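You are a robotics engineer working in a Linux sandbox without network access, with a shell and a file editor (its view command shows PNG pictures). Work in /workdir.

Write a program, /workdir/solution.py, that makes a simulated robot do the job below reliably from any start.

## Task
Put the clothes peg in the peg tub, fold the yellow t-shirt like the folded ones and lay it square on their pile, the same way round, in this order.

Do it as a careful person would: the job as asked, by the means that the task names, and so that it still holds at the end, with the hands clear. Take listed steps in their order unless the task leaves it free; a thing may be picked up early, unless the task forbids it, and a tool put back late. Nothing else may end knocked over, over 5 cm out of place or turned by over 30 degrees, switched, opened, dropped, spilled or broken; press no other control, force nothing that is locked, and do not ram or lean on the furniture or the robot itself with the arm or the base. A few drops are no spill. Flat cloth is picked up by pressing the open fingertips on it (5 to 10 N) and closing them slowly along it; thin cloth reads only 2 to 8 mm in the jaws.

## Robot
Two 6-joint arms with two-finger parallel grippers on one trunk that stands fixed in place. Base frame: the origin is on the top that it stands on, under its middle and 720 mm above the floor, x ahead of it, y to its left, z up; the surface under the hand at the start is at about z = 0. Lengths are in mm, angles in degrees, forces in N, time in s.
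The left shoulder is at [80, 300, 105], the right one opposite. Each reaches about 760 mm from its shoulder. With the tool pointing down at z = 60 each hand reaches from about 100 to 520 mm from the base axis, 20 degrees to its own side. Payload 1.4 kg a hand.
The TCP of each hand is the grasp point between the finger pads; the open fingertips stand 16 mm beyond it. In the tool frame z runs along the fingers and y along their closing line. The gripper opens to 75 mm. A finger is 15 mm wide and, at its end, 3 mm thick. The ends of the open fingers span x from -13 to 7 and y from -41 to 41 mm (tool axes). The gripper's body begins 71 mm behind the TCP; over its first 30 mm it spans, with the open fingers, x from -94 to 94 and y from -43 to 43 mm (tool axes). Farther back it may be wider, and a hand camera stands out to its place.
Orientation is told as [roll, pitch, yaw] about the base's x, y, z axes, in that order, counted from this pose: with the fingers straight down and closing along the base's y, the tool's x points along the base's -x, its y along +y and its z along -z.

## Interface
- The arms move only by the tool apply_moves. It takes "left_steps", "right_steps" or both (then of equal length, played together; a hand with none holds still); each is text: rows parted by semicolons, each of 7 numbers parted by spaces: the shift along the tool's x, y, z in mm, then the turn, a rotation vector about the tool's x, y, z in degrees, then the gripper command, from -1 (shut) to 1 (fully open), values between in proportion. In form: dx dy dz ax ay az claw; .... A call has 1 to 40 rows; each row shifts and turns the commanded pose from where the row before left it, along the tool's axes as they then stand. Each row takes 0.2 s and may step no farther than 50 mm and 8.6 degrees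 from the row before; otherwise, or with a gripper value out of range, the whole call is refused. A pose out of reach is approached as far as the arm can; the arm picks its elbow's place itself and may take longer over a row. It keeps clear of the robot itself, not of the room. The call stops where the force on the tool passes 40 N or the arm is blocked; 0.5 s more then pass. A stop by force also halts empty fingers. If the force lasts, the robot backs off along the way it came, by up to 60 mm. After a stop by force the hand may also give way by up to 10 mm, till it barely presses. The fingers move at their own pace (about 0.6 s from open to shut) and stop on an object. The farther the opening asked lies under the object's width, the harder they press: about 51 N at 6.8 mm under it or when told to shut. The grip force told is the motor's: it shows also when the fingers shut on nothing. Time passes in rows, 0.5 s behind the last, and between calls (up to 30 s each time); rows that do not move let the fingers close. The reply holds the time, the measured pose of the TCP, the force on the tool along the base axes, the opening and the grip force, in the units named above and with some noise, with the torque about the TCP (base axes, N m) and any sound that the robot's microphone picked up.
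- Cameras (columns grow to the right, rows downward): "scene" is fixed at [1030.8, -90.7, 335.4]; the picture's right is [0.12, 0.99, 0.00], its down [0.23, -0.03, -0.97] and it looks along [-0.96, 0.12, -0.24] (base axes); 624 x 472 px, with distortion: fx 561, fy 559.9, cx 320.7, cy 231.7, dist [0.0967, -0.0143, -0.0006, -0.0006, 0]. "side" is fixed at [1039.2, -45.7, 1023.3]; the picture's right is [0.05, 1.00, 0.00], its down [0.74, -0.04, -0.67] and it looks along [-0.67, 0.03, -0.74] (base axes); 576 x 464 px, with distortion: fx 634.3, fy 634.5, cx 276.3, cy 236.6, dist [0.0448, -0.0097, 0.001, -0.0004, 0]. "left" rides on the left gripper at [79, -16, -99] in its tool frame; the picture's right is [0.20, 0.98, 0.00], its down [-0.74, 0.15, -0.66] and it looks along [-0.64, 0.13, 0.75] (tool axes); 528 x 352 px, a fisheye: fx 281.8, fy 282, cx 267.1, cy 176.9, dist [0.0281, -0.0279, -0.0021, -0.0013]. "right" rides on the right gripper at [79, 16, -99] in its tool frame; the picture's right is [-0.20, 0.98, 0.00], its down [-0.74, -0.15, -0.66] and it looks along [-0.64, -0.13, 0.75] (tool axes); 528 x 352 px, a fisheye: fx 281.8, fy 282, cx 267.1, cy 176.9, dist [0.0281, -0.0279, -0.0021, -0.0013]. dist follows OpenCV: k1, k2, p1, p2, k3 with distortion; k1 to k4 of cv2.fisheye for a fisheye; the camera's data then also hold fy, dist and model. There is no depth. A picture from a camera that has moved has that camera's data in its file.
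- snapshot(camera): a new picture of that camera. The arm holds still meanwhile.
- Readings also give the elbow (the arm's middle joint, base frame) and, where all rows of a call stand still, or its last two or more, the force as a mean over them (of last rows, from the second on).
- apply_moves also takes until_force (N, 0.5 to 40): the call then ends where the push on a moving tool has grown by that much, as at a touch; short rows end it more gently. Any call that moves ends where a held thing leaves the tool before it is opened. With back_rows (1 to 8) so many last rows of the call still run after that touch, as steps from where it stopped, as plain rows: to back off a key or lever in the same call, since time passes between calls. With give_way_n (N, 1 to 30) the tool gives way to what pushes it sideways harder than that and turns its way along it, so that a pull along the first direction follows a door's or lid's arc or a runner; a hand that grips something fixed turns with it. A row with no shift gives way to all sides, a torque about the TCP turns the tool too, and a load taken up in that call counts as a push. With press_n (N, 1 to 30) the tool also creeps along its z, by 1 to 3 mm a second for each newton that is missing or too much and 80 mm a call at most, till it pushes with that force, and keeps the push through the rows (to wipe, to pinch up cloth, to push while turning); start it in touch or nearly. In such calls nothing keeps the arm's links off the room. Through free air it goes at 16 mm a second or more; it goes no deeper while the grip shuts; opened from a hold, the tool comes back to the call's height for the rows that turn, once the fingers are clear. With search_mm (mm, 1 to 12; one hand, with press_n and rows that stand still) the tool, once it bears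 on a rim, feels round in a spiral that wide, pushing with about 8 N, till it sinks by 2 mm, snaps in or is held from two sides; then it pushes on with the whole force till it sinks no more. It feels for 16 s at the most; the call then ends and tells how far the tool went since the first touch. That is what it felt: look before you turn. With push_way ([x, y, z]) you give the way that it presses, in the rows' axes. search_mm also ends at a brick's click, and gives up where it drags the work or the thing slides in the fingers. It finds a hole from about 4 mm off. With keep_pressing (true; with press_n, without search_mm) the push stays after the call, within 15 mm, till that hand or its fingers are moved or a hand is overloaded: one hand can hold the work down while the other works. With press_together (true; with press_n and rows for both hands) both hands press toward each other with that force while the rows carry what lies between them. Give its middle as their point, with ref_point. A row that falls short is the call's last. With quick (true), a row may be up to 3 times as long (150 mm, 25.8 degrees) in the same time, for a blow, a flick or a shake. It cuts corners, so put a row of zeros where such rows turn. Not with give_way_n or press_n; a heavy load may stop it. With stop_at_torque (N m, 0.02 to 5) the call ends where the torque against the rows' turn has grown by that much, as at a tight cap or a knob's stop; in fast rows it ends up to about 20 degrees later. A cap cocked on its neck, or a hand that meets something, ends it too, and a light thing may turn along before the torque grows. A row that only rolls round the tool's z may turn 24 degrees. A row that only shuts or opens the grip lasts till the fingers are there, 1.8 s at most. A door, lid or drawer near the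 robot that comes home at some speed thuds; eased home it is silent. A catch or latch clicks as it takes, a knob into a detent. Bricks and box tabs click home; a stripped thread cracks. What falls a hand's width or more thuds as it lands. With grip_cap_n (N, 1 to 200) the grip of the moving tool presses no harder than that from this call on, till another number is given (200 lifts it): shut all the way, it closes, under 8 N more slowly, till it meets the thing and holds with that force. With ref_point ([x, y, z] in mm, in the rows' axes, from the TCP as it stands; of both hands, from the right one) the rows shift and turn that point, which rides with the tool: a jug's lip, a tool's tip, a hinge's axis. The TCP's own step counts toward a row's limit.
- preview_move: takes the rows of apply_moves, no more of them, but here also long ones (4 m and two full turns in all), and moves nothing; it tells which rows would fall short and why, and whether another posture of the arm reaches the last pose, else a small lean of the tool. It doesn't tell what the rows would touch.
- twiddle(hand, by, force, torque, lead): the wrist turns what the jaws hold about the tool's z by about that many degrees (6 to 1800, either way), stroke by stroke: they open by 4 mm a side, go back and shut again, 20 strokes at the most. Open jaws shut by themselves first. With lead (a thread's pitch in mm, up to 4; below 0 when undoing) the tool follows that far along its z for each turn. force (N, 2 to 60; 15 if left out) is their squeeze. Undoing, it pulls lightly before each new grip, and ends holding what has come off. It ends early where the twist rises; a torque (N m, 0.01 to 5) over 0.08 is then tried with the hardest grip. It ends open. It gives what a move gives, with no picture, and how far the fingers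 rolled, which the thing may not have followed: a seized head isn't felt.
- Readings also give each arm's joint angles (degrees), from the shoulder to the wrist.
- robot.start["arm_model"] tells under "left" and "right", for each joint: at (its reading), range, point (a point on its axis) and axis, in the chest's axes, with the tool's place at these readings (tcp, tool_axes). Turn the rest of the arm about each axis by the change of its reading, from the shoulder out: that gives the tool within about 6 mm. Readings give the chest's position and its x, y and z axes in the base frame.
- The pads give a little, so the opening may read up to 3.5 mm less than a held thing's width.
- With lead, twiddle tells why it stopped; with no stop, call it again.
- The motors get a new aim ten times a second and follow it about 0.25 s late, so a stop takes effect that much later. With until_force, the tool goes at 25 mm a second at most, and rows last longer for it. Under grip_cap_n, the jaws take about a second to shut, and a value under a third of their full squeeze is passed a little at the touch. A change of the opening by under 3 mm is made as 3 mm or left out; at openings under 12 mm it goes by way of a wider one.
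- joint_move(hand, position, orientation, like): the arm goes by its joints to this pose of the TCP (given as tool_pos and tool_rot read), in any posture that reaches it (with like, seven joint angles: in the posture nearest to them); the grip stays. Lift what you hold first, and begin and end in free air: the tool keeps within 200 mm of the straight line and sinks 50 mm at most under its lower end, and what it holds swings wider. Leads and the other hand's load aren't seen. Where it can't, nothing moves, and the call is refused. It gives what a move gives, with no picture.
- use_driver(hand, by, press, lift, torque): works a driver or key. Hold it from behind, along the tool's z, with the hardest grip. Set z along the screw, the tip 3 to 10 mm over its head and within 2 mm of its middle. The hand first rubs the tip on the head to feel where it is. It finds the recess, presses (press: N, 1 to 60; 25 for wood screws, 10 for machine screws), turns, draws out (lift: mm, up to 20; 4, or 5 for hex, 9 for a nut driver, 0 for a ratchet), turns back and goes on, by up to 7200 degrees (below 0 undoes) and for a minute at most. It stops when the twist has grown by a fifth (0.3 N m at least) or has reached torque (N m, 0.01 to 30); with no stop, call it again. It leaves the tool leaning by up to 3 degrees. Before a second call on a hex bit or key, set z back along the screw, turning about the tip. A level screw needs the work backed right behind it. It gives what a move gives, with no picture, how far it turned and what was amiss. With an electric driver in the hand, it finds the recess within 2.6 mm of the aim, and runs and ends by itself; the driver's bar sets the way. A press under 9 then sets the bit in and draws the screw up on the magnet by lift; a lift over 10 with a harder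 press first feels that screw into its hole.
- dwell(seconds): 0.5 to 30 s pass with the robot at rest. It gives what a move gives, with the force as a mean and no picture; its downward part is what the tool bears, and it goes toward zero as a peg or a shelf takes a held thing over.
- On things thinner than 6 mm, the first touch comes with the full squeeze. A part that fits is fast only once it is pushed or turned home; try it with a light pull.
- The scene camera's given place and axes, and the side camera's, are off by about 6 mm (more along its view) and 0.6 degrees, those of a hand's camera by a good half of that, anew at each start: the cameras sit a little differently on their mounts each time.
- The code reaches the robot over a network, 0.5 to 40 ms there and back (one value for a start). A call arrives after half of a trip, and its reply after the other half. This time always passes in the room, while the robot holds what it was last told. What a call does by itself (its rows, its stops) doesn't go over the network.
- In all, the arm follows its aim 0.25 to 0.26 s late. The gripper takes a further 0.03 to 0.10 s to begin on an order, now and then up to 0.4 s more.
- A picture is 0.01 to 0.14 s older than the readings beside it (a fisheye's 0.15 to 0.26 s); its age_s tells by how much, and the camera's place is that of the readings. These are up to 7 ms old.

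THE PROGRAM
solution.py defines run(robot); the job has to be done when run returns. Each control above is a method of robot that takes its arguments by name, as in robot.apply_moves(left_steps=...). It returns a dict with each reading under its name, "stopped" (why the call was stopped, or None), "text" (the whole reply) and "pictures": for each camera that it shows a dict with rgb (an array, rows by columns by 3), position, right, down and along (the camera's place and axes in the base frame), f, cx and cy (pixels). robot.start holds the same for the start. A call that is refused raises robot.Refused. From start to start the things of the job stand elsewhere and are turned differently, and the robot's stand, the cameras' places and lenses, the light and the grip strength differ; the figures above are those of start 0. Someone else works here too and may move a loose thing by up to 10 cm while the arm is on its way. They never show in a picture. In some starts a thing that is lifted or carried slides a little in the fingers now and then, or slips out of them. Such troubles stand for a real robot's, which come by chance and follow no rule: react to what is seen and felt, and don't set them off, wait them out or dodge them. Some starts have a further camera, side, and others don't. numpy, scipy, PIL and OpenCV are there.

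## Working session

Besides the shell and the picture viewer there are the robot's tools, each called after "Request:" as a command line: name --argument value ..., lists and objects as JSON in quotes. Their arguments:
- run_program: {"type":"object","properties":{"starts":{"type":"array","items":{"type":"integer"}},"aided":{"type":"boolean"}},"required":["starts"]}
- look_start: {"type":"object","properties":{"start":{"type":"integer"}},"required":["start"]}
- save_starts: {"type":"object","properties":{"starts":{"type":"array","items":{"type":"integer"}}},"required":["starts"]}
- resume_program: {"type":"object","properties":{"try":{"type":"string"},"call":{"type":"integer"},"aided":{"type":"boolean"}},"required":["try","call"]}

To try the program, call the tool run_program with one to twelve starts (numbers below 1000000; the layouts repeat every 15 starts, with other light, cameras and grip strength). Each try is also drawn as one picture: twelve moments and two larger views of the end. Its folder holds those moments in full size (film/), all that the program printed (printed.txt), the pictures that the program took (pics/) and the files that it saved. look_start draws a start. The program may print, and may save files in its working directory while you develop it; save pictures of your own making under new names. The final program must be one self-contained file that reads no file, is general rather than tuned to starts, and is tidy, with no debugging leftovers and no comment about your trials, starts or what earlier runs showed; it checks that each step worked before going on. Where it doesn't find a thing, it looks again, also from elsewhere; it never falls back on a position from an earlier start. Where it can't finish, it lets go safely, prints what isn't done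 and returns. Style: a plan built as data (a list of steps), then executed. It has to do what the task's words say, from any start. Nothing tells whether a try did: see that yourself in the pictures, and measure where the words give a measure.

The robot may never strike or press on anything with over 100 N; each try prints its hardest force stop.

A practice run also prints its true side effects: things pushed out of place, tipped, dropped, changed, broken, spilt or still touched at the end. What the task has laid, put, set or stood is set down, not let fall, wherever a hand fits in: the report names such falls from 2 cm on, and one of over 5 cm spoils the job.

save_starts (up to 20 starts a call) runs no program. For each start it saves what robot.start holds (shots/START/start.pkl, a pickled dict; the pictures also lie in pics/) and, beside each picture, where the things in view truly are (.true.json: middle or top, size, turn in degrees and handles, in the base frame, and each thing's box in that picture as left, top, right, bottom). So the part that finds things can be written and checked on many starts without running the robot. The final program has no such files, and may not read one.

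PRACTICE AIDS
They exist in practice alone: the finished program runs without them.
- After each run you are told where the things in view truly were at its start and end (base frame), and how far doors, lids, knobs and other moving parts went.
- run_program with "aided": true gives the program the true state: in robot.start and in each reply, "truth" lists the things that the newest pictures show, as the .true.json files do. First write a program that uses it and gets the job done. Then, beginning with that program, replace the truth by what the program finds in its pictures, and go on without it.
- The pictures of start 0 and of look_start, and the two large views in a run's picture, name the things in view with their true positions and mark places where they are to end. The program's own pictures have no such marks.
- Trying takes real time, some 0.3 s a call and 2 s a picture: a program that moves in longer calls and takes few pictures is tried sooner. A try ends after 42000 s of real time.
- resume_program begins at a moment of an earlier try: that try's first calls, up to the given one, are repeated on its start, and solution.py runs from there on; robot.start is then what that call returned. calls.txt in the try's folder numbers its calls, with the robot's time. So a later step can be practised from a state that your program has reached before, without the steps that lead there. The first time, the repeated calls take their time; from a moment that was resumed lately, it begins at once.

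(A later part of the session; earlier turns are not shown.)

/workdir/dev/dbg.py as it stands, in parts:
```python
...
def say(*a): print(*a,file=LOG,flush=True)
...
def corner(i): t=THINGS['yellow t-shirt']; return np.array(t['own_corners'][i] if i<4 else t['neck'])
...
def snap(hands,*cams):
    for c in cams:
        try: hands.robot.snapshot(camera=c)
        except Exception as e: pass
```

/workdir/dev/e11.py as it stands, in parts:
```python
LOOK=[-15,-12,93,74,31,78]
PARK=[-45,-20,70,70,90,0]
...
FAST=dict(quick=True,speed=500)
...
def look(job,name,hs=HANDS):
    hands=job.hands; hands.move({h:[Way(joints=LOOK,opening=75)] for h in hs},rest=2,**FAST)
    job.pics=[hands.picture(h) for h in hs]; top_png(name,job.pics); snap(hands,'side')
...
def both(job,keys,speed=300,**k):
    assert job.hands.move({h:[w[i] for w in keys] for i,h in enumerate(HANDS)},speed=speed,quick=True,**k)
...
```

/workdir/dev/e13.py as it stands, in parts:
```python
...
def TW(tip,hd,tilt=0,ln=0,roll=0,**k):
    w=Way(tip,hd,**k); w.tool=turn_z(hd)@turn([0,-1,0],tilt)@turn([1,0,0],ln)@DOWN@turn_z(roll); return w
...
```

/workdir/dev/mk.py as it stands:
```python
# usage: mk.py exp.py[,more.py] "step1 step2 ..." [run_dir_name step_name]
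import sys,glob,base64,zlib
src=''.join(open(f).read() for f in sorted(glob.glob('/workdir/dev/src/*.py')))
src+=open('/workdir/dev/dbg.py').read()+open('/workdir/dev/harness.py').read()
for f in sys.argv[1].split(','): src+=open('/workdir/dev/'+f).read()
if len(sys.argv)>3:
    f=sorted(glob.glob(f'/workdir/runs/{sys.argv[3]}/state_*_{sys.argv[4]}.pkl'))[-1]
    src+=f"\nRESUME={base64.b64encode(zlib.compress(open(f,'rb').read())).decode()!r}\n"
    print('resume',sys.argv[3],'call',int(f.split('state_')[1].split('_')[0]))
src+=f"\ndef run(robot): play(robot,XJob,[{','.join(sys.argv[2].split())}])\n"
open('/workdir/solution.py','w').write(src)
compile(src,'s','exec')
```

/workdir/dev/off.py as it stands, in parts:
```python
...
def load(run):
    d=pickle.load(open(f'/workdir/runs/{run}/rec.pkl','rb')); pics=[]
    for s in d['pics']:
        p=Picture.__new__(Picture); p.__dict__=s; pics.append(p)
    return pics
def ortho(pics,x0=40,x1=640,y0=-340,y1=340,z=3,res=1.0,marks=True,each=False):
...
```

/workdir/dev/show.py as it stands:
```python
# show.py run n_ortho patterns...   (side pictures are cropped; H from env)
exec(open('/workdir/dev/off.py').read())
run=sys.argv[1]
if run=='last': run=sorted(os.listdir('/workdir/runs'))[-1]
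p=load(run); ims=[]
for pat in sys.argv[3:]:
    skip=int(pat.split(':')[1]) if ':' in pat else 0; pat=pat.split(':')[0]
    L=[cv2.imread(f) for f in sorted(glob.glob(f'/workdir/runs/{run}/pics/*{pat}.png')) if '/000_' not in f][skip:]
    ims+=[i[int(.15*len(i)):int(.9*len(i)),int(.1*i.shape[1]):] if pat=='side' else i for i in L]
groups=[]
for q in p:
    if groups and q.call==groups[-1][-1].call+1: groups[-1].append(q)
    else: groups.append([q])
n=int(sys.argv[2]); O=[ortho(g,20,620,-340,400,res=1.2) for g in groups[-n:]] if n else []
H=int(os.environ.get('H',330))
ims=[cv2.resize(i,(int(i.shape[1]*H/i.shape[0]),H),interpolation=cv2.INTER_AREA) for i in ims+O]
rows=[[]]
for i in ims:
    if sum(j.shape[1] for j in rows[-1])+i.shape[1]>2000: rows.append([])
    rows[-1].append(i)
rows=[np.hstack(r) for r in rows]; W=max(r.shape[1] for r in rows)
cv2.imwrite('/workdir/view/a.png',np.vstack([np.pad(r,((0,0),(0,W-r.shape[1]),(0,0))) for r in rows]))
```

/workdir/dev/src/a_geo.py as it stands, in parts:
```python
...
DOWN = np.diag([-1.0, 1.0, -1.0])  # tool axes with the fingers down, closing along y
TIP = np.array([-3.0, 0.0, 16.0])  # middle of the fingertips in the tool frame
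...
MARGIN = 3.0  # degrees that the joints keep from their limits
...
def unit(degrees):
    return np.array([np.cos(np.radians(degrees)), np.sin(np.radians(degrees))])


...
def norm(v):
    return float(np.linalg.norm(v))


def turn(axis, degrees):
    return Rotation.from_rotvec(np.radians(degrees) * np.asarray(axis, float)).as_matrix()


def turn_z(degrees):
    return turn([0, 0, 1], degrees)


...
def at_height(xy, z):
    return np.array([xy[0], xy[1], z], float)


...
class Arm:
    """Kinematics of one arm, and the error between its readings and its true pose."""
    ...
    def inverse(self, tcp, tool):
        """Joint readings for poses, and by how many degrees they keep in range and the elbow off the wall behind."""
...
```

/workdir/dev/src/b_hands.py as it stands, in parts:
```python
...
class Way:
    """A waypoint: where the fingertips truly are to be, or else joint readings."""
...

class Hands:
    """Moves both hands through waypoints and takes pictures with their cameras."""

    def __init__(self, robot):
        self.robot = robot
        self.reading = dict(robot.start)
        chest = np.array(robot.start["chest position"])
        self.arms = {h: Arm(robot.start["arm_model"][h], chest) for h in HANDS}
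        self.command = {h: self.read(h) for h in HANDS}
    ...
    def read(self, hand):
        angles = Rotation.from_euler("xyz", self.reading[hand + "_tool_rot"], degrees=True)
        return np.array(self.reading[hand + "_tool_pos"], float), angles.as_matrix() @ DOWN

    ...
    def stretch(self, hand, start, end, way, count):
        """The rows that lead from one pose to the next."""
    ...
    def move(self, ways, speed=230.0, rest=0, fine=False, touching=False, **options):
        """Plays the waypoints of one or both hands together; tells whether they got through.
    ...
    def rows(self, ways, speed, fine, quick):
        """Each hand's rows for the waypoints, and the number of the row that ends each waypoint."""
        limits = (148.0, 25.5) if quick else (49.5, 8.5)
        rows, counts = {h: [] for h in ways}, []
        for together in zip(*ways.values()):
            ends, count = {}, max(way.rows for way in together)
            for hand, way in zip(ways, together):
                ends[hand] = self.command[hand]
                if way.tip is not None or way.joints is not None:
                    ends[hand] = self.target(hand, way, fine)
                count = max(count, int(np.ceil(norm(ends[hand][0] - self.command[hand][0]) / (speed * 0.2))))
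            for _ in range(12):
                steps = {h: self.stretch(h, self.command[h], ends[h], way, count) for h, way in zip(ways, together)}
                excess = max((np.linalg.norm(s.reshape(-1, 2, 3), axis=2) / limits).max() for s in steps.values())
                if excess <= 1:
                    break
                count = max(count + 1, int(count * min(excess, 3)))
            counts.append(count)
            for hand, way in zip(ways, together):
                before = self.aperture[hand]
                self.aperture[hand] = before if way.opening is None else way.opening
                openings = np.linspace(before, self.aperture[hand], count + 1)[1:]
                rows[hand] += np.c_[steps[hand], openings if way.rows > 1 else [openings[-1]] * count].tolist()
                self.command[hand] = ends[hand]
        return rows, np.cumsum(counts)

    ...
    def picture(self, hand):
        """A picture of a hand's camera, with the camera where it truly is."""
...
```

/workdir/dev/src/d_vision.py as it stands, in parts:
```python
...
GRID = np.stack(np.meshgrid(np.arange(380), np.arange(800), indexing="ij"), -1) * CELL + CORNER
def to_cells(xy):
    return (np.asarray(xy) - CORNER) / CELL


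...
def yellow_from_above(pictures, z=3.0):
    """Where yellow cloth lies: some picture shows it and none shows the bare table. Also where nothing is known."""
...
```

View /workdir/view/a.png

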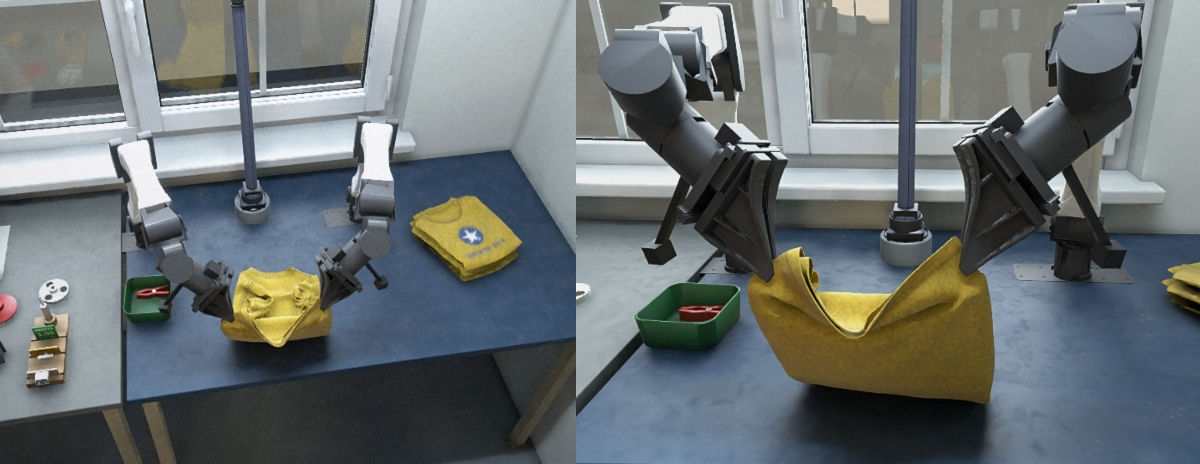

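```bash
cd /workdir; cat >> dev/e13.py <<'E'
def bent_tilt(arm,tip,hd,ln,tilt=0,bend=42):
    for t in np.r_[tilt:60:2.]:
        R=TW(tip,hd,t,ln).tool; q,m=arm.inverse(tip-R@TIP,R)
        if m>MARGIN and q[2]+arm.crook>bend: return t
    return tilt
def nip(job,grabs,opening=40,depth=26,ln=12,force=8,tilt=0):
    """grabs: hand -> (edge point, heading, side): the cloth lies toward heading+90*side"""
    hands=job.hands; T={h:bent_tilt(hands.arms[h],at_height(e,50),hd,ln*sd,tilt) for h,(e,hd,sd) in grabs.items()}
    def W(z,op=opening,**k):
        out={}
        for h,(e,hd,sd) in grabs.items():
            xy=np.array(e)+unit(hd+90*sd)*(depth-op/2-2)
            out[h]=TW((*xy,z+(op/2+2)*np.sin(np.radians(ln))+7*np.sin(np.radians(T[h]))),hd,T[h],ln*sd,opening=op,**k)
        return out
    go=lambda L,**k:hands.move({h:[w[h] for w in L] for h in grabs},**k)
    go([W(120),W(75)],**FAST); go([W(38)]); go([W(15)],fine=True)
    go([W(2,press=force-1,rows=2),W(1,12,press=force,rows=3),W(0,4,press=force)],fine=True,touching=True)
    return T
def half3(job):
    hands=job.hands; yl,yr=122,-88; yc=(yl+yr)/2; s=(yl-yr)/2-20; xg=510
    nip(job,{'left':((xg,yl),0,-1),'right':((xg,yr),0,1)})
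    def W(x,z,ln,roll,t=0,y=5,s=s): return (TW((x,y+s,z),0,t,-ln,roll),TW((x,y-s,z),0,t,ln,-roll))
    both(job,[W(505,70,25,15,20,y=10),W(495,150,45,45,25),W(470,205,50,75,30)],speed=150,rest=2); snap(hands,'scene')
    xn=corner(4)[0]-20; say('neck top',xn); y=corner(4)[1]; xf=xn+245; R=241-28
    A=lambda a,k=1:(xf+R*np.cos(np.radians(a)),R*np.sin(np.radians(a))*k+18)
    both(job,[W(*A(105,.85),50,105,20,y),W(*A(130,.8),50,130,5,y)],speed=150); snap(hands,'side')
    both(job,[W(*A(160,.7),50,155,0,y),W(*A(180),50,165,0,y)],speed=150); snap(hands,'side')
    both(job,[(Way(opening=20),)*2,W(xf-R,50,50,165,0,y,s+40),W(xf-R+30,150,30,120,0,y,s+80)],speed=200)
    look(job,'half')
def t4(job):
    hands=job.hands; h='left'; n=corner(4); g=np.array([n[0]+30,n[1]]); tau=20
    hands.move({'right':[Way(joints=PARK)]},**FAST)
    nip(job,{h:((n[0]-3,n[1]),-90,1)},opening=55,depth=42,tilt=tau)
    hands.move({h:[TW((g[0]+25,g[1],90),-90,tau,30),TW((g[0]+110,g[1],210),-90,tau,25),TW((g[0]+190,g[1]+30,300),-80,tau+15,10)]},speed=180); snap(hands,'side','scene')
    c=np.array([208,552.]); yaw=111; a=unit(yaw-90)
    P=lambda s,z,d,t=tau:TW((*(c+a*s),62+z),yaw,t,-d)
    hands.move({h:[TW((440,300,320),10,45),P(125,245,25,35)]},speed=200,rest=4); snap(hands,'side')
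    hands.move({h:[P(125,205,25,30),P(50,140,30),P(-30,65,35),P(-75,22,40)]},speed=130); snap(hands,'side')
    hands.move({h:[Way(opening=22),P(-110,45,40),P(-125,120,20)]},speed=150)
    hands.move({h:[Way((170,440,250),50,10)]},rest=2); job.pics=[hands.picture(h)]
    hands.move({h:[Way(joints=LOOK)]},**FAST); snap(hands,'side')
E
python3 dev/mk.py e11.py,e12.py,e13.py "half3 t4" 029_start12 sleeve_r
```

```text
resume 029_start12 call 131
```

Request:
resume_program --try "029_start12" --call 131 --aided true

```text
start 12: the program ran to its end; ended at 174 s after 10 calls; force stops 0; side effects: st tee is still touched; picture: runs/032_start12/film.png
truly, at the start (base frame, mm): clothes peg middle [420.0, -144.0, 9.0], turned -140.0 degrees; tub top [239.0, -137.0, 4.0], turned 77.0 degrees; yellow t-shirt middle [257.0, 174.0, 26.0], its own corners (two of the hem, then the upper outer ends) [[303.0, 212.0, 6.0], [292.0, 160.0, 2.0], [238.0, 203.0, 1.0], [302.0, 35.0, 7.0]], the middle of its top edge [230.0, 126.0, 2.0], 20% lying open; peg tub middle [239.0, -137.0, 25.0], turned 77.0 degrees; price sign middle [363.0, -535.0, 48.0], turned 90.0 degrees; coin plate middle [415.0, -535.0, 38.0], turned 90.0 degrees; parts block middle [383.0, -535.0, 24.0], turned 90.0 degrees; centre rod middle [310.0, -535.0, 70.0], turned 90.0 degrees; chute plate middle [475.0, -535.0, 35.0], turned 90.0 degrees; dosing wheel middle [213.0, -535.0, 21.0], turned 90.0 degrees; folded yellow t-shirt middle [204.0, 546.0, 31.0], turned 112.0 degrees; folded yellow t-shirt middle [208.0, 552.0, 52.0], turned 111.0 degrees; folded yellow t-shirt middle [207.0, 551.0, 10.0], turned 109.0 degrees; coin box middle [392.0, -661.0, 51.0], turned 105.0 degrees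; domed lid middle [248.0, -665.0, 24.0], turned 90.0 degrees
truly, at the end (base frame, mm): clothes peg middle [256.0, -291.0, 13.0], turned -88.0 degrees; tub top [285.0, -298.0, 4.0], turned 85.0 degrees; yellow t-shirt middle [284.0, -37.0, 15.0], its own corners (two of the hem, then the upper outer ends) [[196.0, 32.0, 9.0], [163.0, -112.0, 2.0], [273.0, -90.0, 28.0], [276.0, 46.0, 27.0]], the middle of its top edge [179.0, -35.0, 2.0], 29% lying open; peg tub middle [285.0, -298.0, 25.0], turned 85.0 degrees; dosing wheel middle [213.0, -535.0, 21.0], turned 90.0 degrees; centre rod middle [310.0, -535.0, 70.0], turned 90.0 degrees; price sign middle [363.0, -535.0, 48.0], turned 90.0 degrees; parts block middle [383.0, -535.0, 24.0], turned 90.0 degrees
```

```bash
cd /workdir; rm -f view/a.png; r=$(ls runs | tail -1); cut -c1-300 runs/$r/log.txt; python3 dev/show.py $r 0 side:1 scene left
```

```text
== half3
[132 1s 163+1.6] <lambda>  |l [509,117,72]e[-1,-1,-9] h-2 t17 lv-11.9 F[2,0,-1] op39.6/0 |r [511,-81,88]e[1,3,7] h3 t19 lv12.2 F[11,4,3] op39.6/0 T [[525,56,13],[538,-55,10],[195,-67,31],[192,72,26]] [93,-20,2]
[133 2s 164+0.7] <lambda>  |l [507,117,41]e[-3,-1,-3] h-2 t16 lv-11.9 F[2,0,0] op39.6/0 |r [510,-80,45]e[0,4,1] h3 t19 lv11.9 F[4,1,1] op39.6/0 T [[525,56,13],[538,-55,10],[195,-67,31],[192,72,26]] [93,-20,2]
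[134 2s 165+0.7] <lambda>  |l [513,119,25]e[3,1,4] h-3 t17 lv-11.8 F[4,-2,3] op39.6/0 |r [510,-83,22]e[0,1,1] h3 t19 lv11.7 F[6,2,2] op39.6/0 T [[525,56,13],[538,-55,10],[195,-67,31],[192,72,26]] [93,-20,2]
[135 13s 167+1.8] <lambda>  |l [507,107,1]e[-3,7,-1] h-2 t16 lv-10.8 F[-4,2,4] op1.8/57 |r [508,-77,3]e[-2,-11,0] h2 t17 lv10.2 F[-3,-2,9] op3.6/16 T [[528,54,19],[540,-62,11],[196,-68,31],[195,69,27]] [94,-20,2]
[136 35s 170+2.9] both  |l [469,93,203]e[-1,3,-2] h-79 t56 lv17.0 F[2,-1,1] op1.8/57 |r [471,-79,202]e[1,1,-3] h79 t56 lv-17.5 F[2,0,0] op3.6/16 T [[489,22,191],[455,-60,189],[279,-85,31],[281,51,27]] [178,-37,2]
neck top 158.0
[138 53s 172+2.4] both  |l [268,49,148]e[2,1,0] h-119 t50 lv33.9 F[5,-3,3] op1.8/56 |r [269,-125,147]e[3,-3,-1] h120 t50 lv-33.9 F[0,0,1] op3.6/15 T [[250,2,103],[238,-114,121],[275,-89,30],[286,48,27]] [179,-35,2]
[140 70s 174+1.8] both  |l [194,46,20]e[4,-2,2] h-157 t50 lv48.1 F[0,0,2] op1.8/57 |r [192,-121,18]e[2,1,0] h152 t29 lv-1.3 F[-1,-2,-3] op3.6/14 T [[196,32,9],[163,-112,2],[274,-90,28],[276,46,27]] [179,-35,2]
Traceback (most recent call last):
  File "solution.py", line 683, in play
    say('==',f.__name__); f(job); save_state(job,f.__name__)
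                          ~^^^^^
  File "solution.py", line 1032, in half3
    both(job,[(Way(opening=20),)*2,W(xf-R,50,50,165,0,y,s+40),W(xf-R+30,150,30,120,0,y,s+80)],speed=200)
    ~~~~^^^^^^^^^^^^^^^^^^^^^^^^^^^^^^^^^^^^^^^^^^^^^^^^^^^^^^^^^^^^^^^^^^^^^^^^^^^^^^^^^^^^^^^^^^^^^^^^
  File "solution.py", line 772, in both
    assert job.hands.move({h:[w[i] for w in keys] for i,h in enumerate(HANDS)},speed=speed,quick=True,**k)
           ~~~~~~~~~~~~~~^^^^^^^^^^^^^^^^^^^^^^^^^^^^^^^^^^^^^^^^^^^^^^^^^^^^^^^^^^^^^^^^^^^^^^^^^^^^^^^^^
  File "solution.py", line 631, in move
    t=self.reading['clock']; ok=_move(self,ways,*a,**k); L=self.reading; s=THINGS.get('yellow t-shirt'); f=sys._getframe(1)
                                ~~~~~^^^^^^^^^^^^^^^^^^
  File "solution.py", line 334, in move
    rows, marks = self.rows(ways, speed, fine, options.get("quick"))
                  ~~~~~~~~~^^^^^^^^^^^^^^^^^^^^^^^^^^^^^^^^^^^^^^^^^
  File "solution.py", line 370, in rows
    rows[hand] += np.c_[steps[hand], openings if way.rows > 1 else [openings[-1]] * count].tolist()
                  ~~~~~^^^^^^^^^^^^^^^^^^^^^^^^^^^^^^^^^^^^^^^^^^^^^^^^^^^^^^^^^^^^^^^^^^^
ValueError: all the input array dimensions except for the concatenation axis must match exactly, but along dimension 0, the array at index 0 has size 354294 and the array at index 1 has size 1062882
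```

View /workdir/view/a.png

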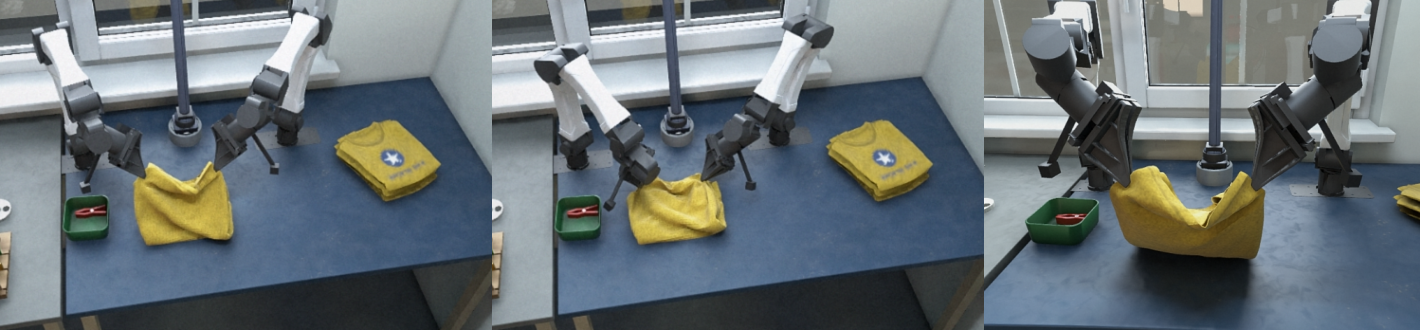

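```bash
cd /workdir; python3 - <<'E'
s=open('dev/src/b_hands.py').read()
a=s.index("            for _ in range(12):"); b=s.index("            counts.append(count)")
s=s[:a]+'''            for _ in range(3):
                steps = {h: self.stretch(h, self.command[h], ends[h], way, count) for h, way in zip(ways, together)}
                excess = np.max([np.linalg.norm(s.reshape(-1, 2, 3), axis=2) / limits for s in steps.values()], (0, 2))
                if excess.max() <= 1:
                    break
                count = max(count + 1, int(np.ceil(excess.sum())))
            steps = {h: split_rows(s, np.maximum(np.int32(np.ceil(excess)), 1)) for h, s in steps.items()}
            count = max(map(len, steps.values()))
'''+s[b:]
s=s.replace('''class Hands:''','''def split_rows(rows, parts):
    """The same motion, with each row cut into so many equal parts."""
    return np.array([np.r_[Rotation.from_rotvec(-row[3:] * k / n, degrees=True).apply(row[:3]), row[3:]] / n
                     for row, n in zip(rows, parts) for k in range(n)])


class Hands:''')
open('dev/src/b_hands.py','w').write(s)
E
cat > /tmp/f.py <<'E'
exec(open('/workdir/dev/off.py').read())
st=pickle.load(open('/workdir/runs/029_start12/state_131_sleeve_r.pkl','rb'))['start']
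arm=Arm(st['arm_model']['left'],np.array(st['chest position'])); print(arm.range)
def T(hd,tilt=0,ln=0,roll=0): return turn_z(hd)@turn([0,-1,0],tilt)@turn([1,0,0],ln)@DOWN@turn_z(roll)
for tip in [(180,100,20),(180,130,20),(180,70,20),(230,100,70),(280,100,140)]:
  for ln in (30,40,50):
    for t in (0,15,-15):
      o=[]
      for roll in (120,135,150,165,180):
        R=T(0,t,-ln,roll); q,m=arm.inverse(np.array(tip)-R@TIP,R); o.append(round(m))
      print(tip,ln,t,o,np.round(q))
E
python3 /tmp/f.py
```

```text
[[-148.  173.]
 [ -88.  118.]
 [   2.  175.]
 [ -88.   88.]
 [   2.  178.]
 [-118.  118.]]
(180, 100, 20) 30 0 [18, 17, 16, 13, -4] [  54.  -37.  157.   35.   73. -122.]
(180, 100, 20) 30 15 [19, 17, 15, 13, 3] [  70.  -45.  164.   28.   92. -115.]
(180, 100, 20) 30 -15 [24, 22, 20, 4, -13] [  42.  -24.  149.   44.   59. -131.]
(180, 100, 20) 40 0 [11, 9, 8, 6, -8] [  46.  -45.  165.   29.   64. -126.]
(180, 100, 20) 40 15 [11, 9, 7, 5, -3] [  62.  -58.  172.   24.   83. -121.]
(180, 100, 20) 40 -15 [18, 15, 13, 2, -15] [  36.  -29.  156.   37.   50. -133.]
(180, 100, 20) 50 0 [3, 1, -1, -2, -12] [  38.  -51.  172.   23.   53. -130.]
(180, 100, 20) 50 15 [3, 2, 0, -2, -9] [  50.  -70.  179.   22.   69. -127.]
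(180, 100, 20) 50 -15 [12, 10, 8, 0, -17] [  29.  -33.  163.   30.   41. -135.]
(180, 130, 20) 30 0 [11, 10, 8, 5, -13] [  45.  -44.  159.   43.   69. -131.]
(180, 130, 20) 30 15 [14, 14, 12, 10, -2] [  63.  -58.  167.   38.   89. -120.]
(180, 130, 20) 30 -15 [20, 17, 11, -5, -23] [  33.  -27.  150.   51.   57. -141.]
(180, 130, 20) 40 0 [3, 1, -1, -3, -21] [  34.  -51.  165.   41.   58. -139.]
(180, 130, 20) 40 15 [3, 3, 2, 0, -12] [  50.  -72.  173.   39.   75. -130.]
(180, 130, 20) 40 -15 [14, 11, 6, -11, -29] [  25.  -31.  156.   48.   48. -147.]
(180, 130, 20) 50 0 [-5, -7, -9, -11, -31] [  21.  -53.  170.   39.   44. -149.]
(180, 130, 20) 50 15 [-10, -11, -12, -15, -24] [  31.  -81.  178.   42.   56. -142.]
(180, 130, 20) 50 -15 [10, 7, 0, -18, -38] [  15.  -31.  162.   45.   38. -156.]
(180, 70, 20) 30 0 [23, 23, 22, 18, 2] [  60.  -29.  154.   28.   76. -116.]
(180, 70, 20) 30 15 [23, 21, 19, 16, 7] [  74.  -34.  161.   20.   95. -111.]
(180, 70, 20) 30 -15 [28, 26, 25, 11, -5] [  49.  -19.  146.   38.   60. -123.]
(180, 70, 20) 40 0 [18, 17, 16, 14, 0] [  55.  -37.  163.   19.   68. -118.]
(180, 70, 20) 40 15 [14, 12, 10, 7, 2] [  69.  -43.  170.   11.   87. -116.]
(180, 70, 20) 40 -15 [22, 20, 19, 12, -5] [  44.  -25.  155.   28.   53. -123.]
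(180, 70, 20) 50 0 [11, 10, 8, 6, -1] [  49.  -42.  171.    9.   60. -119.]
(180, 70, 20) 50 15 [6, 3, 1, -1, -3] [  61.  -51.  178.    2.   77. -120.]
(180, 70, 20) 50 -15 [17, 15, 13, 12, -3] [  39.  -30.  164.   17.   46. -121.]
(230, 100, 70) 30 0 [19, 18, 15, -1, -18] [  40.  -29.  141.   47.   68. -136.]
(230, 100, 70) 30 15 [15, 14, 13, 4, -13] [  51.  -40.  151.   36.   82. -131.]
(230, 100, 70) 30 -15 [29, 25, 9, -7, -24] [  33.  -16.  131.   59.   57. -142.]
(230, 100, 70) 40 0 [13, 11, 9, -5, -22] [  33.  -33.  148.   41.   57. -140.]
(230, 100, 70) 40 15 [8, 6, 5, -2, -19] [  41.  -46.  158.   30.   69. -137.]
(230, 100, 70) 40 -15 [24, 22, 7, -9, -27] [  27.  -20.  138.   53.   48. -145.]
(230, 100, 70) 50 0 [8, 6, 4, -8, -26] [  25.  -36.  155.   34.   46. -144.]
(230, 100, 70) 50 15 [0, -1, -3, -7, -24] [  31.  -49.  164.   24.   55. -142.]
(230, 100, 70) 50 -15 [20, 18, 5, -12, -29] [  21.  -22.  145.   47.   39. -147.]
(280, 100, 140) 30 0 [25, 22, 6, -10, -27] [  31.  -18.  119.   63.   65. -145.]
(280, 100, 140) 30 15 [17, 16, 9, -7, -24] [  38.  -30.  131.   49.   75. -142.]
(280, 100, 140) 30 -15 [11, 11, 2, -14, -31] [  26.   -6.  108.   77.   57. -149.]
(280, 100, 140) 40 0 [21, 19, 3, -14, -31] [  25.  -22.  126.   57.   54. -149.]
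(280, 100, 140) 40 15 [12, 10, 5, -12, -29] [  30.  -34.  137.   43.   63. -147.]
(280, 100, 140) 40 -15 [17, 15, -1, -17, -34] [  21.  -10.  115.   71.   48. -152.]
(280, 100, 140) 50 0 [17, 15, 0, -17, -34] [  19.  -24.  133.   51.   43. -152.]
(280, 100, 140) 50 15 [7, 5, 0, -16, -34] [  22.  -35.  143.   37.   50. -152.]
(280, 100, 140) 50 -15 [23, 13, -3, -19, -37] [  16.  -13.  122.   66.   39. -155.]
```

```bash
cd /workdir; cat >> dev/e13.py <<'E'
def half3(job):
    hands=job.hands; yl,yr=122,-88; yc=(yl+yr)/2; s=(yl-yr)/2-7; xg=512
    nip(job,{'left':((xg,yl),0,-1),'right':((xg,yr),0,1)})
    def W(x,z,ln,roll,t=0,y=5,s=s): return (TW((x,y+s,z),0,t,-ln,roll),TW((x,y-s,z),0,t,ln,-roll))
    both(job,[W(535,35,25,5,25,y=10),W(570,60,35,20,30,y=0)],speed=150,rest=1); snap(hands,'side')
    xn=corner(4)[0]-20; say('neck top',xn); y=corner(4)[1]; xf=xn+245; R=241-30
    A=lambda a,k=1:(xf+R*np.cos(np.radians(a)),R*np.sin(np.radians(a))*k+18)
    both(job,[W(*A(50,.8),42,50,25,y/2),W(*A(95,.85),42,95,15,y),W(*A(130,.8),40,122,5,y)],speed=150); snap(hands,'side','scene')
    both(job,[W(*A(160,.7),38,143,0,y),W(*A(180),36,152,0,y)],speed=150); snap(hands,'side')
    both(job,[(Way(opening=20),)*2,W(xf-R,60,30,145,0,y,s+30),W(xf-R+40,150,15,110,10,y,s+60)],speed=200)
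    look(job,'half')
E
python3 dev/mk.py e11.py,e12.py,e13.py "half3 t4" 029_start12 sleeve_r
```

```text
resume 029_start12 call 131
```

Request:
resume_program --try "029_start12" --call 131 --aided true

```text
start 12: the program ran to its end; ended at 204 s after 33 calls; force stops 0; side effects: none; picture: runs/033_start12/film.png
truly, at the start (base frame, mm): clothes peg middle [420.0, -144.0, 9.0], turned -140.0 degrees; tub top [239.0, -137.0, 4.0], turned 77.0 degrees; yellow t-shirt middle [257.0, 174.0, 26.0], its own corners (two of the hem, then the upper outer ends) [[303.0, 212.0, 6.0], [292.0, 160.0, 2.0], [238.0, 203.0, 1.0], [302.0, 35.0, 7.0]], the middle of its top edge [230.0, 126.0, 2.0], 20% lying open; peg tub middle [239.0, -137.0, 25.0], turned 77.0 degrees; price sign middle [363.0, -535.0, 48.0], turned 90.0 degrees; coin plate middle [415.0, -535.0, 38.0], turned 90.0 degrees; parts block middle [383.0, -535.0, 24.0], turned 90.0 degrees; centre rod middle [310.0, -535.0, 70.0], turned 90.0 degrees; chute plate middle [475.0, -535.0, 35.0], turned 90.0 degrees; dosing wheel middle [213.0, -535.0, 21.0], turned 90.0 degrees; folded yellow t-shirt middle [204.0, 546.0, 31.0], turned 112.0 degrees; folded yellow t-shirt middle [208.0, 552.0, 52.0], turned 111.0 degrees; folded yellow t-shirt middle [207.0, 551.0, 10.0], turned 109.0 degrees; coin box middle [392.0, -661.0, 51.0], turned 105.0 degrees; domed lid middle [248.0, -665.0, 24.0], turned 90.0 degrees
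truly, at the end (base frame, mm): clothes peg middle [256.0, -291.0, 13.0], turned -88.0 degrees; tub top [285.0, -298.0, 4.0], turned 85.0 degrees; yellow t-shirt middle [263.0, 576.0, 84.0], its own corners (two of the hem, then the upper outer ends) [[228.0, 432.0, 38.0], [152.0, 612.0, 85.0], [247.0, 622.0, 72.0], [309.0, 526.0, 78.0]], the middle of its top edge [166.0, 529.0, 83.0], 25% lying open; centre rod middle [310.0, -535.0, 70.0], turned 90.0 degrees; price sign middle [363.0, -535.0, 48.0], turned 90.0 degrees; dosing wheel middle [213.0, -535.0, 21.0], turned 90.0 degrees; coin plate middle [415.0, -535.0, 38.0], turned 90.0 degrees; parts block middle [383.0, -535.0, 24.0], turned 90.0 degrees; domed lid middle [248.0, -665.0, 24.0], turned 90.0 degrees; coin box middle [392.0, -661.0, 51.0], turned 105.0 degrees; chute plate middle [475.0, -535.0, 35.0], turned 90.0 degrees; peg tub middle [285.0, -298.0, 25.0], turned 85.0 degrees
```

```bash
cd /workdir; rm -f view/a.png; r=$(ls runs | tail -1); cut -c1-260 runs/$r/log.txt | tail -n +5; python3 dev/show.py $r 0 side:1 scene left
```

```text
[135 14s 167+1.8] <lambda>  |l [508,109,1]e[-4,9,-1] h-2 t15 lv-10.6 F[-5,3,4] op2.7/8 |r [511,-78,3]e[-1,-12,0] h2 t17 lv10.0 F[-4,-2,8] op3.6/17 T [[530,57,15],[543,-65,12],[196,-68,31],[195,70,27]] [94,-20,2]
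[136 30s 168+1.7] both  |l [569,95,65]e[-1,-3,5] h-36 t45 lv-17.3 F[-10,0,-2] op2.7/8 |r [566,-98,61]e[-4,0,1] h36 t45 lv17.5 F[-3,0,-1] op3.6/17 T [[594,37,52],[600,-90,58],[261,-78,31],[265,58,27]] [160,-28,2]
neck top 140.0
[138 63s 172+3.6] both  |l [250,72,148]e[0,2,1] h-116 t40 lv24.1 F[6,-2,4] op2.4/8 |r [252,-125,149]e[3,1,2] h116 t41 lv-24.8 F[3,-1,2] op3.6/16 T [[242,23,135],[231,-96,140],[261,-85,31],[285,50,27]] [170,-22,2]
[141 87s 174+1.8] both  |l [177,67,19]e[3,-3,1] h-146 t36 lv31.5 F[5,-2,2] op2.4/7 |r [177,-124,19]e[3,2,1] h146 t35 lv-29.4 F[2,0,2] op3.6/17 T [[167,51,2],[147,-114,2],[257,-84,27],[283,48,28]] [170,-21,2]
[143 102s 176+1.9] both  |l [213,130,149]e[-1,0,-1] h-111 t18 lv14.9 F[-3,3,-5] op19.5/0 |r [212,-187,148]e[-2,-1,-2] h110 t18 lv-14.5 F[-4,-1,-6] op19.5/0 T [[167,54,2],[147,-113,2],[258,-84,27],[283,48,28]] [170,-22,2]
[144 104s 178+2.6] look  |l [338,201,325] h98 t59 lv-32.3 F[-3,-5,-6] op75.0/0 |r [337,-180,342] h-94 t64 lv40.1 F[-1,2,-1] op74.4/0 T [[167,54,2],[147,-113,2],[258,-84,27],[283,48,28]] [170,-22,2]
== t4
[148 107s 180+1.8] t4  |r [273,-494,400] h-40 t62 lv-0.9 F[4,1,6] op74.4/0 T [[167,54,2],[147,-113,2],[258,-84,27],[283,48,28]] [170,-22,2]
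[149 108s 182+2.1] <lambda>  |l [180,-24,87]e[1,-2,4] h-86 t24 lv11.4 F[0,-1,3] op54.9/0 T [[167,54,2],[147,-113,2],[258,-84,27],[283,48,28]] [170,-22,2]
[150 109s 183+0.8] <lambda>  |l [180,-23,46]e[1,-1,0] h-86 t23 lv11.5 F[-2,-2,3] op54.9/0 T [[167,54,2],[147,-113,2],[258,-84,27],[283,48,28]] [170,-22,2]
[151 112s 184+0.7] <lambda>  |l [180,-22,24]e[0,0,0] h-86 t23 lv11.3 F[-1,0,2] op54.9/0 T [[167,54,2],[147,-113,2],[258,-84,27],[283,48,28]] [170,-22,2]
[152 128s 185+1.7] <lambda>  |l [199,-23,7]e[-6,-1,3] h-86 t23 lv10.3 F[-2,1,9] op2.4/43 T [[163,41,2],[145,-109,2],[259,-85,26],[279,46,27]] [201,-28,5]
[153 152s 188+3.0] t4  |l [391,8,303]e[1,0,3] h-74 t40 lv11.1 F[2,-4,4] op2.1/40 T [[321,20,212],[328,18,209],[396,-63,168],[418,46,137]] [390,-4,293]
[156 195s 194+5.8] t4  |l [325,594,307]e[0,-2,0] h96 t41 lv-19.7 F[-1,-1,-4] op2.1/41 T [[422,545,219],[407,548,221],[351,641,177],[329,531,139]] [347,582,304]
[158 230s 198+3.5] t4  |l [138,527,83]e[0,2,-1] h95 t44 lv-37.3 F[4,-3,-2] op2.1/41 T [[228,433,40],[156,606,83],[247,623,75],[306,525,85]] [159,519,80]
[160 248s 200+2.1] t4  |l [91,507,180]e[0,0,-2] h104 t28 lv-18.9 F[1,1,-1] op22.2/0 T [[228,432,38],[152,612,85],[247,622,72],[309,526,78]] [166,529,83]
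[161 251s 202+2.3] t4  |l [170,442,249]e[0,2,-1] h50 t34 lv-0.5 F[-2,0,-2] op22.2/0 T [[228,432,38],[152,612,85],[247,622,72],[309,526,78]] [166,529,83]
[163 253s 204+1.6] t4  |l [338,202,325] h98 t59 lv-32.4 F[-5,-2,-6] op22.2/0 T [[228,432,38],[152,612,85],[247,622,72],[309,526,78]] [166,529,83]
```

View /workdir/view/a.png

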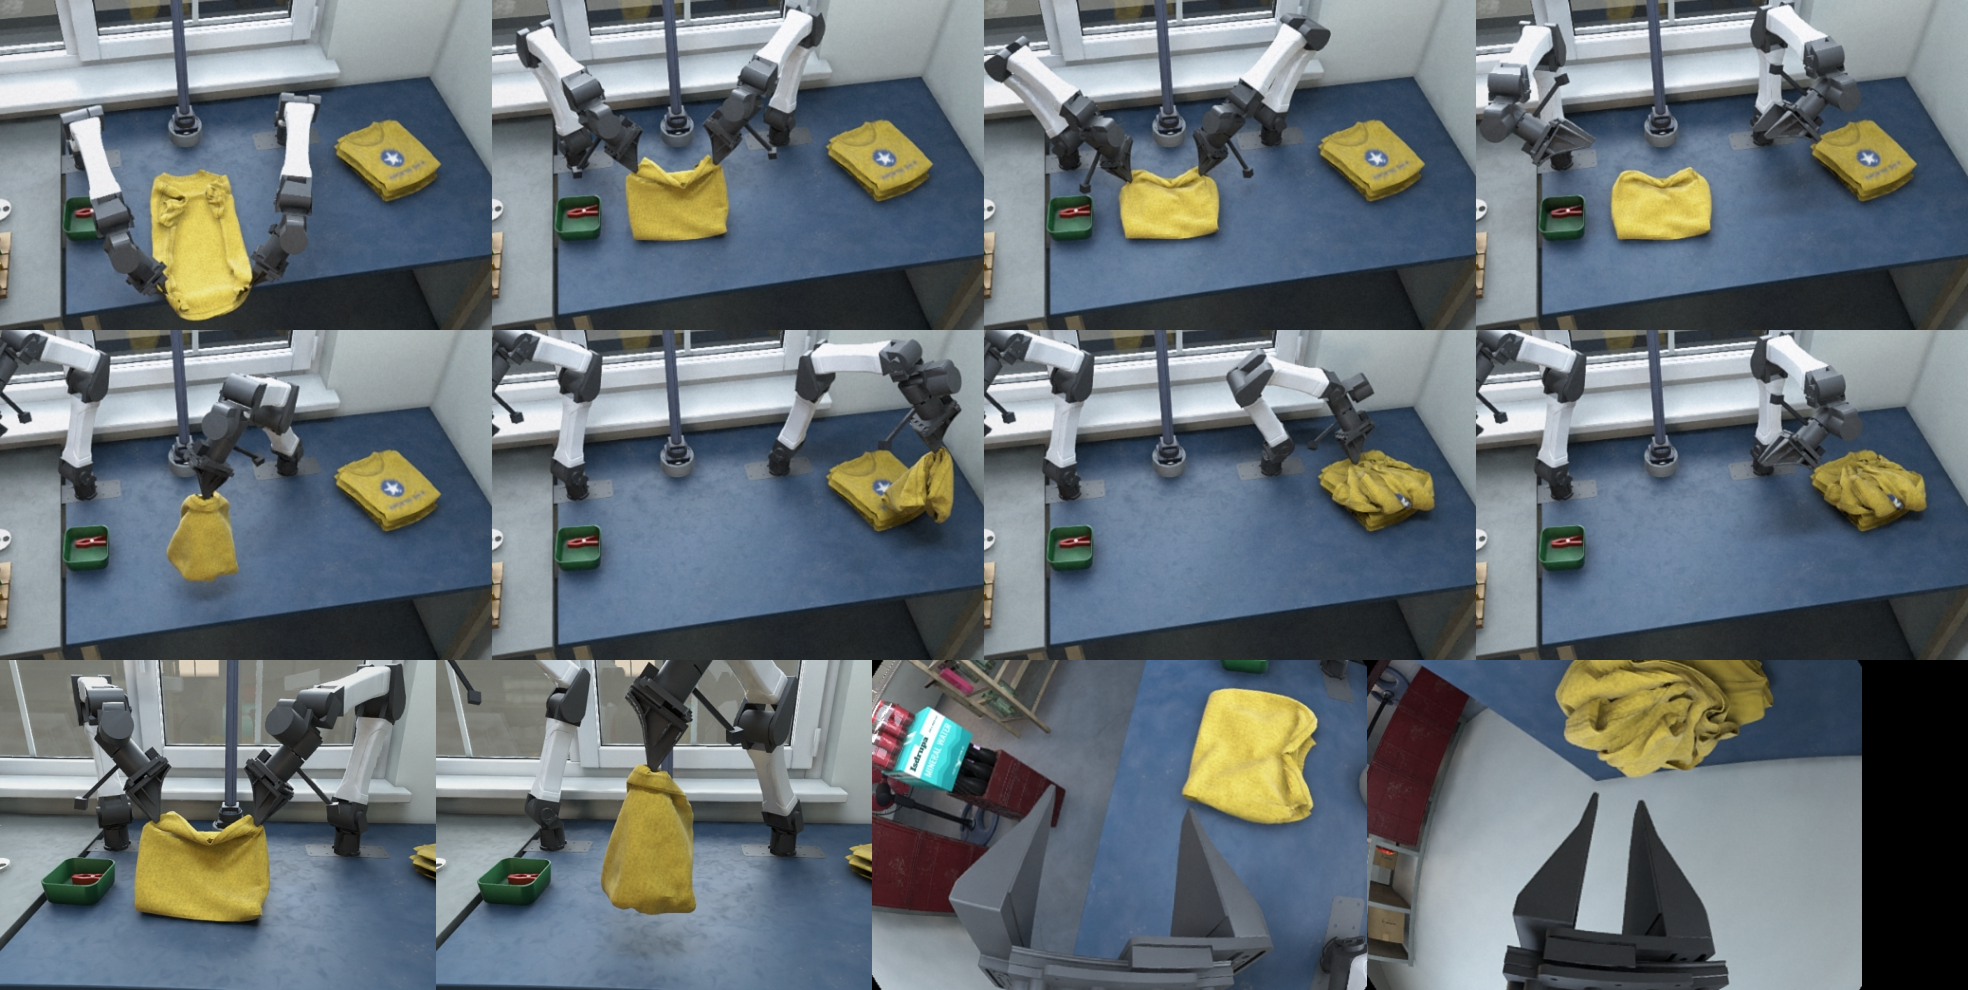

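```bash
cd /workdir; cat >> dev/e13.py <<'E'
def page(job):
    hands=job.hands; h='left'
    hands.move({'right':[Way(joints=PARK)]},**FAST)
    T=nip(job,{h:((262,-143),0,1)},opening=45,depth=32,ln=0)[h]
    c=np.array([208,552.]); yaw=111; b=unit(yaw)
    hands.move({h:[TW((262,-90,100),0,T,-15),TW((275,20,185),0,20,-25),TW((295,150,185),0,25,-20),TW((305,280,130),5,10,-10)]},speed=300,quick=True); snap(hands,'side','scene')
    P=lambda s,z,d=0:TW((*(c+b*s-8*unit(21)),62+z),yaw-90,0,d)
    hands.move({h:[P(-170,70),P(-90,60),P(-30,28)]},speed=180); snap(hands,'side')
    hands.move({h:[P(20,20),P(92,18,-15)]},speed=150); snap(hands,'side')
    hands.move({h:[Way(opening=30),P(125,40,-10),P(130,110,0)]},speed=150)
    hands.move({h:[Way(joints=[-55,-5,75,88,90,0],opening=75)]},rest=2,**FAST); job.pics=[hands.picture(h)]
    hands.move({h:[Way(joints=LOOK)]},**FAST); snap(hands,'side')
E
python3 dev/mk.py e11.py,e12.py,e13.py "page" 033_start12 half3; cat > /tmp/v.py <<'E'
exec(open('/workdir/dev/off.py').read())
p=load('033_start12'); y,u=yellow_from_above(p[:2],10); lab,n=ndimage.label(y); P=GRID[lab==lab[tuple(np.int32(to_cells((250,0))))]]
print(P.min(0),P.max(0),P[abs(P[:,0]-262)<5].min(0),P[abs(P[:,0]-262)<5].max(0))
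E
python3 /tmp/v.py
```

```text
resume 033_start12 call 147
[ 140. -172.] [384. 112.] [ 258. -160.] [266. 110.]
```

```bash
cd /workdir; cat > /tmp/v.py <<'E'
exec(open('/workdir/dev/off.py').read())
p=load('033_start12'); print(p[0].position,p[1].position)
cv2.imwrite('/workdir/view/a.png',np.hstack([ortho(p[0:1],80,460,-220,200,z=10),ortho(p[1:2],80,460,-220,200,z=10)]))
E
python3 /tmp/v.py
```

```text
[269.68915908 233.62841853 455.64580847] [ 259.23011899 -225.41918729  457.12373805]
```

View /workdir/view/a.png

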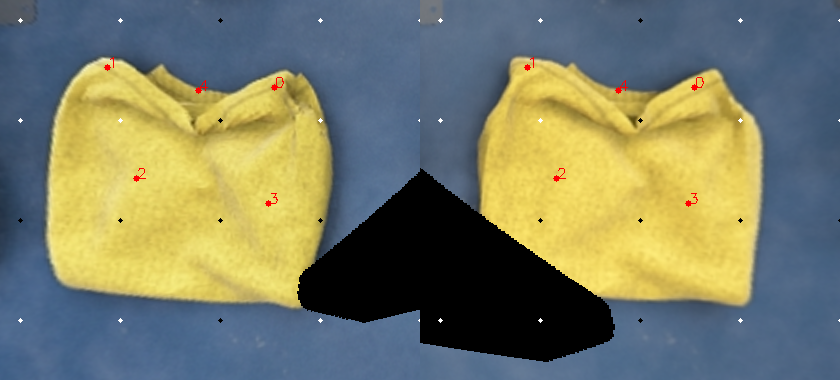

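Request:
resume_program --try "033_start12" --call 147 --aided true

```text
start 12: the program ran to its end; ended at 197 s after 17 calls; force stops 0; side effects: none; picture: runs/034_start12/film.png
truly, at the start (base frame, mm): clothes peg middle [420.0, -144.0, 9.0], turned -140.0 degrees; tub top [239.0, -137.0, 4.0], turned 77.0 degrees; yellow t-shirt middle [257.0, 174.0, 26.0], its own corners (two of the hem, then the upper outer ends) [[303.0, 212.0, 6.0], [292.0, 160.0, 2.0], [238.0, 203.0, 1.0], [302.0, 35.0, 7.0]], the middle of its top edge [230.0, 126.0, 2.0], 20% lying open; peg tub middle [239.0, -137.0, 25.0], turned 77.0 degrees; price sign middle [363.0, -535.0, 48.0], turned 90.0 degrees; coin plate middle [415.0, -535.0, 38.0], turned 90.0 degrees; parts block middle [383.0, -535.0, 24.0], turned 90.0 degrees; centre rod middle [310.0, -535.0, 70.0], turned 90.0 degrees; chute plate middle [475.0, -535.0, 35.0], turned 90.0 degrees; dosing wheel middle [213.0, -535.0, 21.0], turned 90.0 degrees; folded yellow t-shirt middle [204.0, 546.0, 31.0], turned 112.0 degrees; folded yellow t-shirt middle [208.0, 552.0, 52.0], turned 111.0 degrees; folded yellow t-shirt middle [207.0, 551.0, 10.0], turned 109.0 degrees; coin box middle [392.0, -661.0, 51.0], turned 105.0 degrees; domed lid middle [248.0, -665.0, 24.0], turned 90.0 degrees
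truly, at the end (base frame, mm): clothes peg middle [256.0, -291.0, 13.0], turned -88.0 degrees; tub top [285.0, -298.0, 4.0], turned 85.0 degrees; yellow t-shirt middle [215.0, 521.0, 64.0], its own corners (two of the hem, then the upper outer ends) [[115.0, 384.0, 14.0], [93.0, 563.0, 76.0], [193.0, 579.0, 67.0], [238.0, 442.0, 36.0]], the middle of its top edge [123.0, 489.0, 70.0], 31% lying open; centre rod middle [310.0, -535.0, 70.0], turned 90.0 degrees; price sign middle [363.0, -535.0, 48.0], turned 90.0 degrees; dosing wheel middle [213.0, -535.0, 21.0], turned 90.0 degrees; coin plate middle [415.0, -535.0, 38.0], turned 90.0 degrees; parts block middle [383.0, -535.0, 24.0], turned 90.0 degrees; domed lid middle [248.0, -665.0, 24.0], turned 90.0 degrees; coin box middle [392.0, -661.0, 51.0], turned 105.0 degrees; chute plate middle [475.0, -535.0, 35.0], turned 90.0 degrees; peg tub middle [285.0, -298.0, 25.0], turned 85.0 degrees
```

```bash
cd /workdir; rm -f view/a.png; r=$(ls runs | tail -1); cut -c1-260 runs/$r/log.txt | tail -n +5; python3 dev/show.py $r 0 side:1 scene left
```

```text
[151 90s 183+0.7] <lambda>  |l [262,-136,22]e[0,0,3] h0 t28 lv-0.3 F[-3,11,-3] op45.0/0 T [[167,54,2],[147,-113,2],[258,-84,27],[283,48,28]] [170,-22,2]
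[152 109s 185+1.9] <lambda>  |l [262,-123,8]e[0,-8,5] h-0 t28 lv-1.5 F[0,-8,10] op5.1/57 T [[166,52,2],[148,-122,2],[257,-90,18],[282,44,28]] [170,-27,3]
[153 136s 188+3.0] page  |l [306,279,130]e[1,-1,0] h3 t15 lv-10.0 F[-6,-1,-5] op5.1/57 T [[164,135,18],[205,247,111],[301,270,81],[302,156,11]] [206,233,40]
[156 158s 190+2.3] page  |l [212,518,90]e[1,-3,0] h21 t1 lv-1.0 F[-2,-6,-3] op4.8/57 T [[135,292,17],[136,444,89],[225,473,67],[268,338,9]] [157,395,45]
[158 178s 192+1.7] page  |l [170,629,83]e[2,-6,3] h20 t12 lv-11.5 F[-4,-12,-3] op4.8/57 T [[115,384,15],[102,553,77],[192,580,67],[239,439,39]] [123,493,71]
[160 195s 194+1.9] page  |l [155,669,168]e[1,-1,-4] h22 t11 lv9.1 F[-3,-6,-4] op30.0/0 T [[115,384,14],[93,563,76],[193,579,67],[238,442,36]] [123,489,70]
[161 196s 196+1.4] page  |l [194,506,250] h57 t20 lv1.9 F[-1,-1,-1] op75.0/0 T [[115,384,14],[93,563,76],[193,579,67],[238,442,36]] [123,489,70]
[163 198s 197+1.3] page  |l [343,200,324] h98 t59 lv-32.1 F[-2,0,-2] op75.0/0 T [[115,384,14],[93,563,76],[193,579,67],[238,442,36]] [123,489,70]
```

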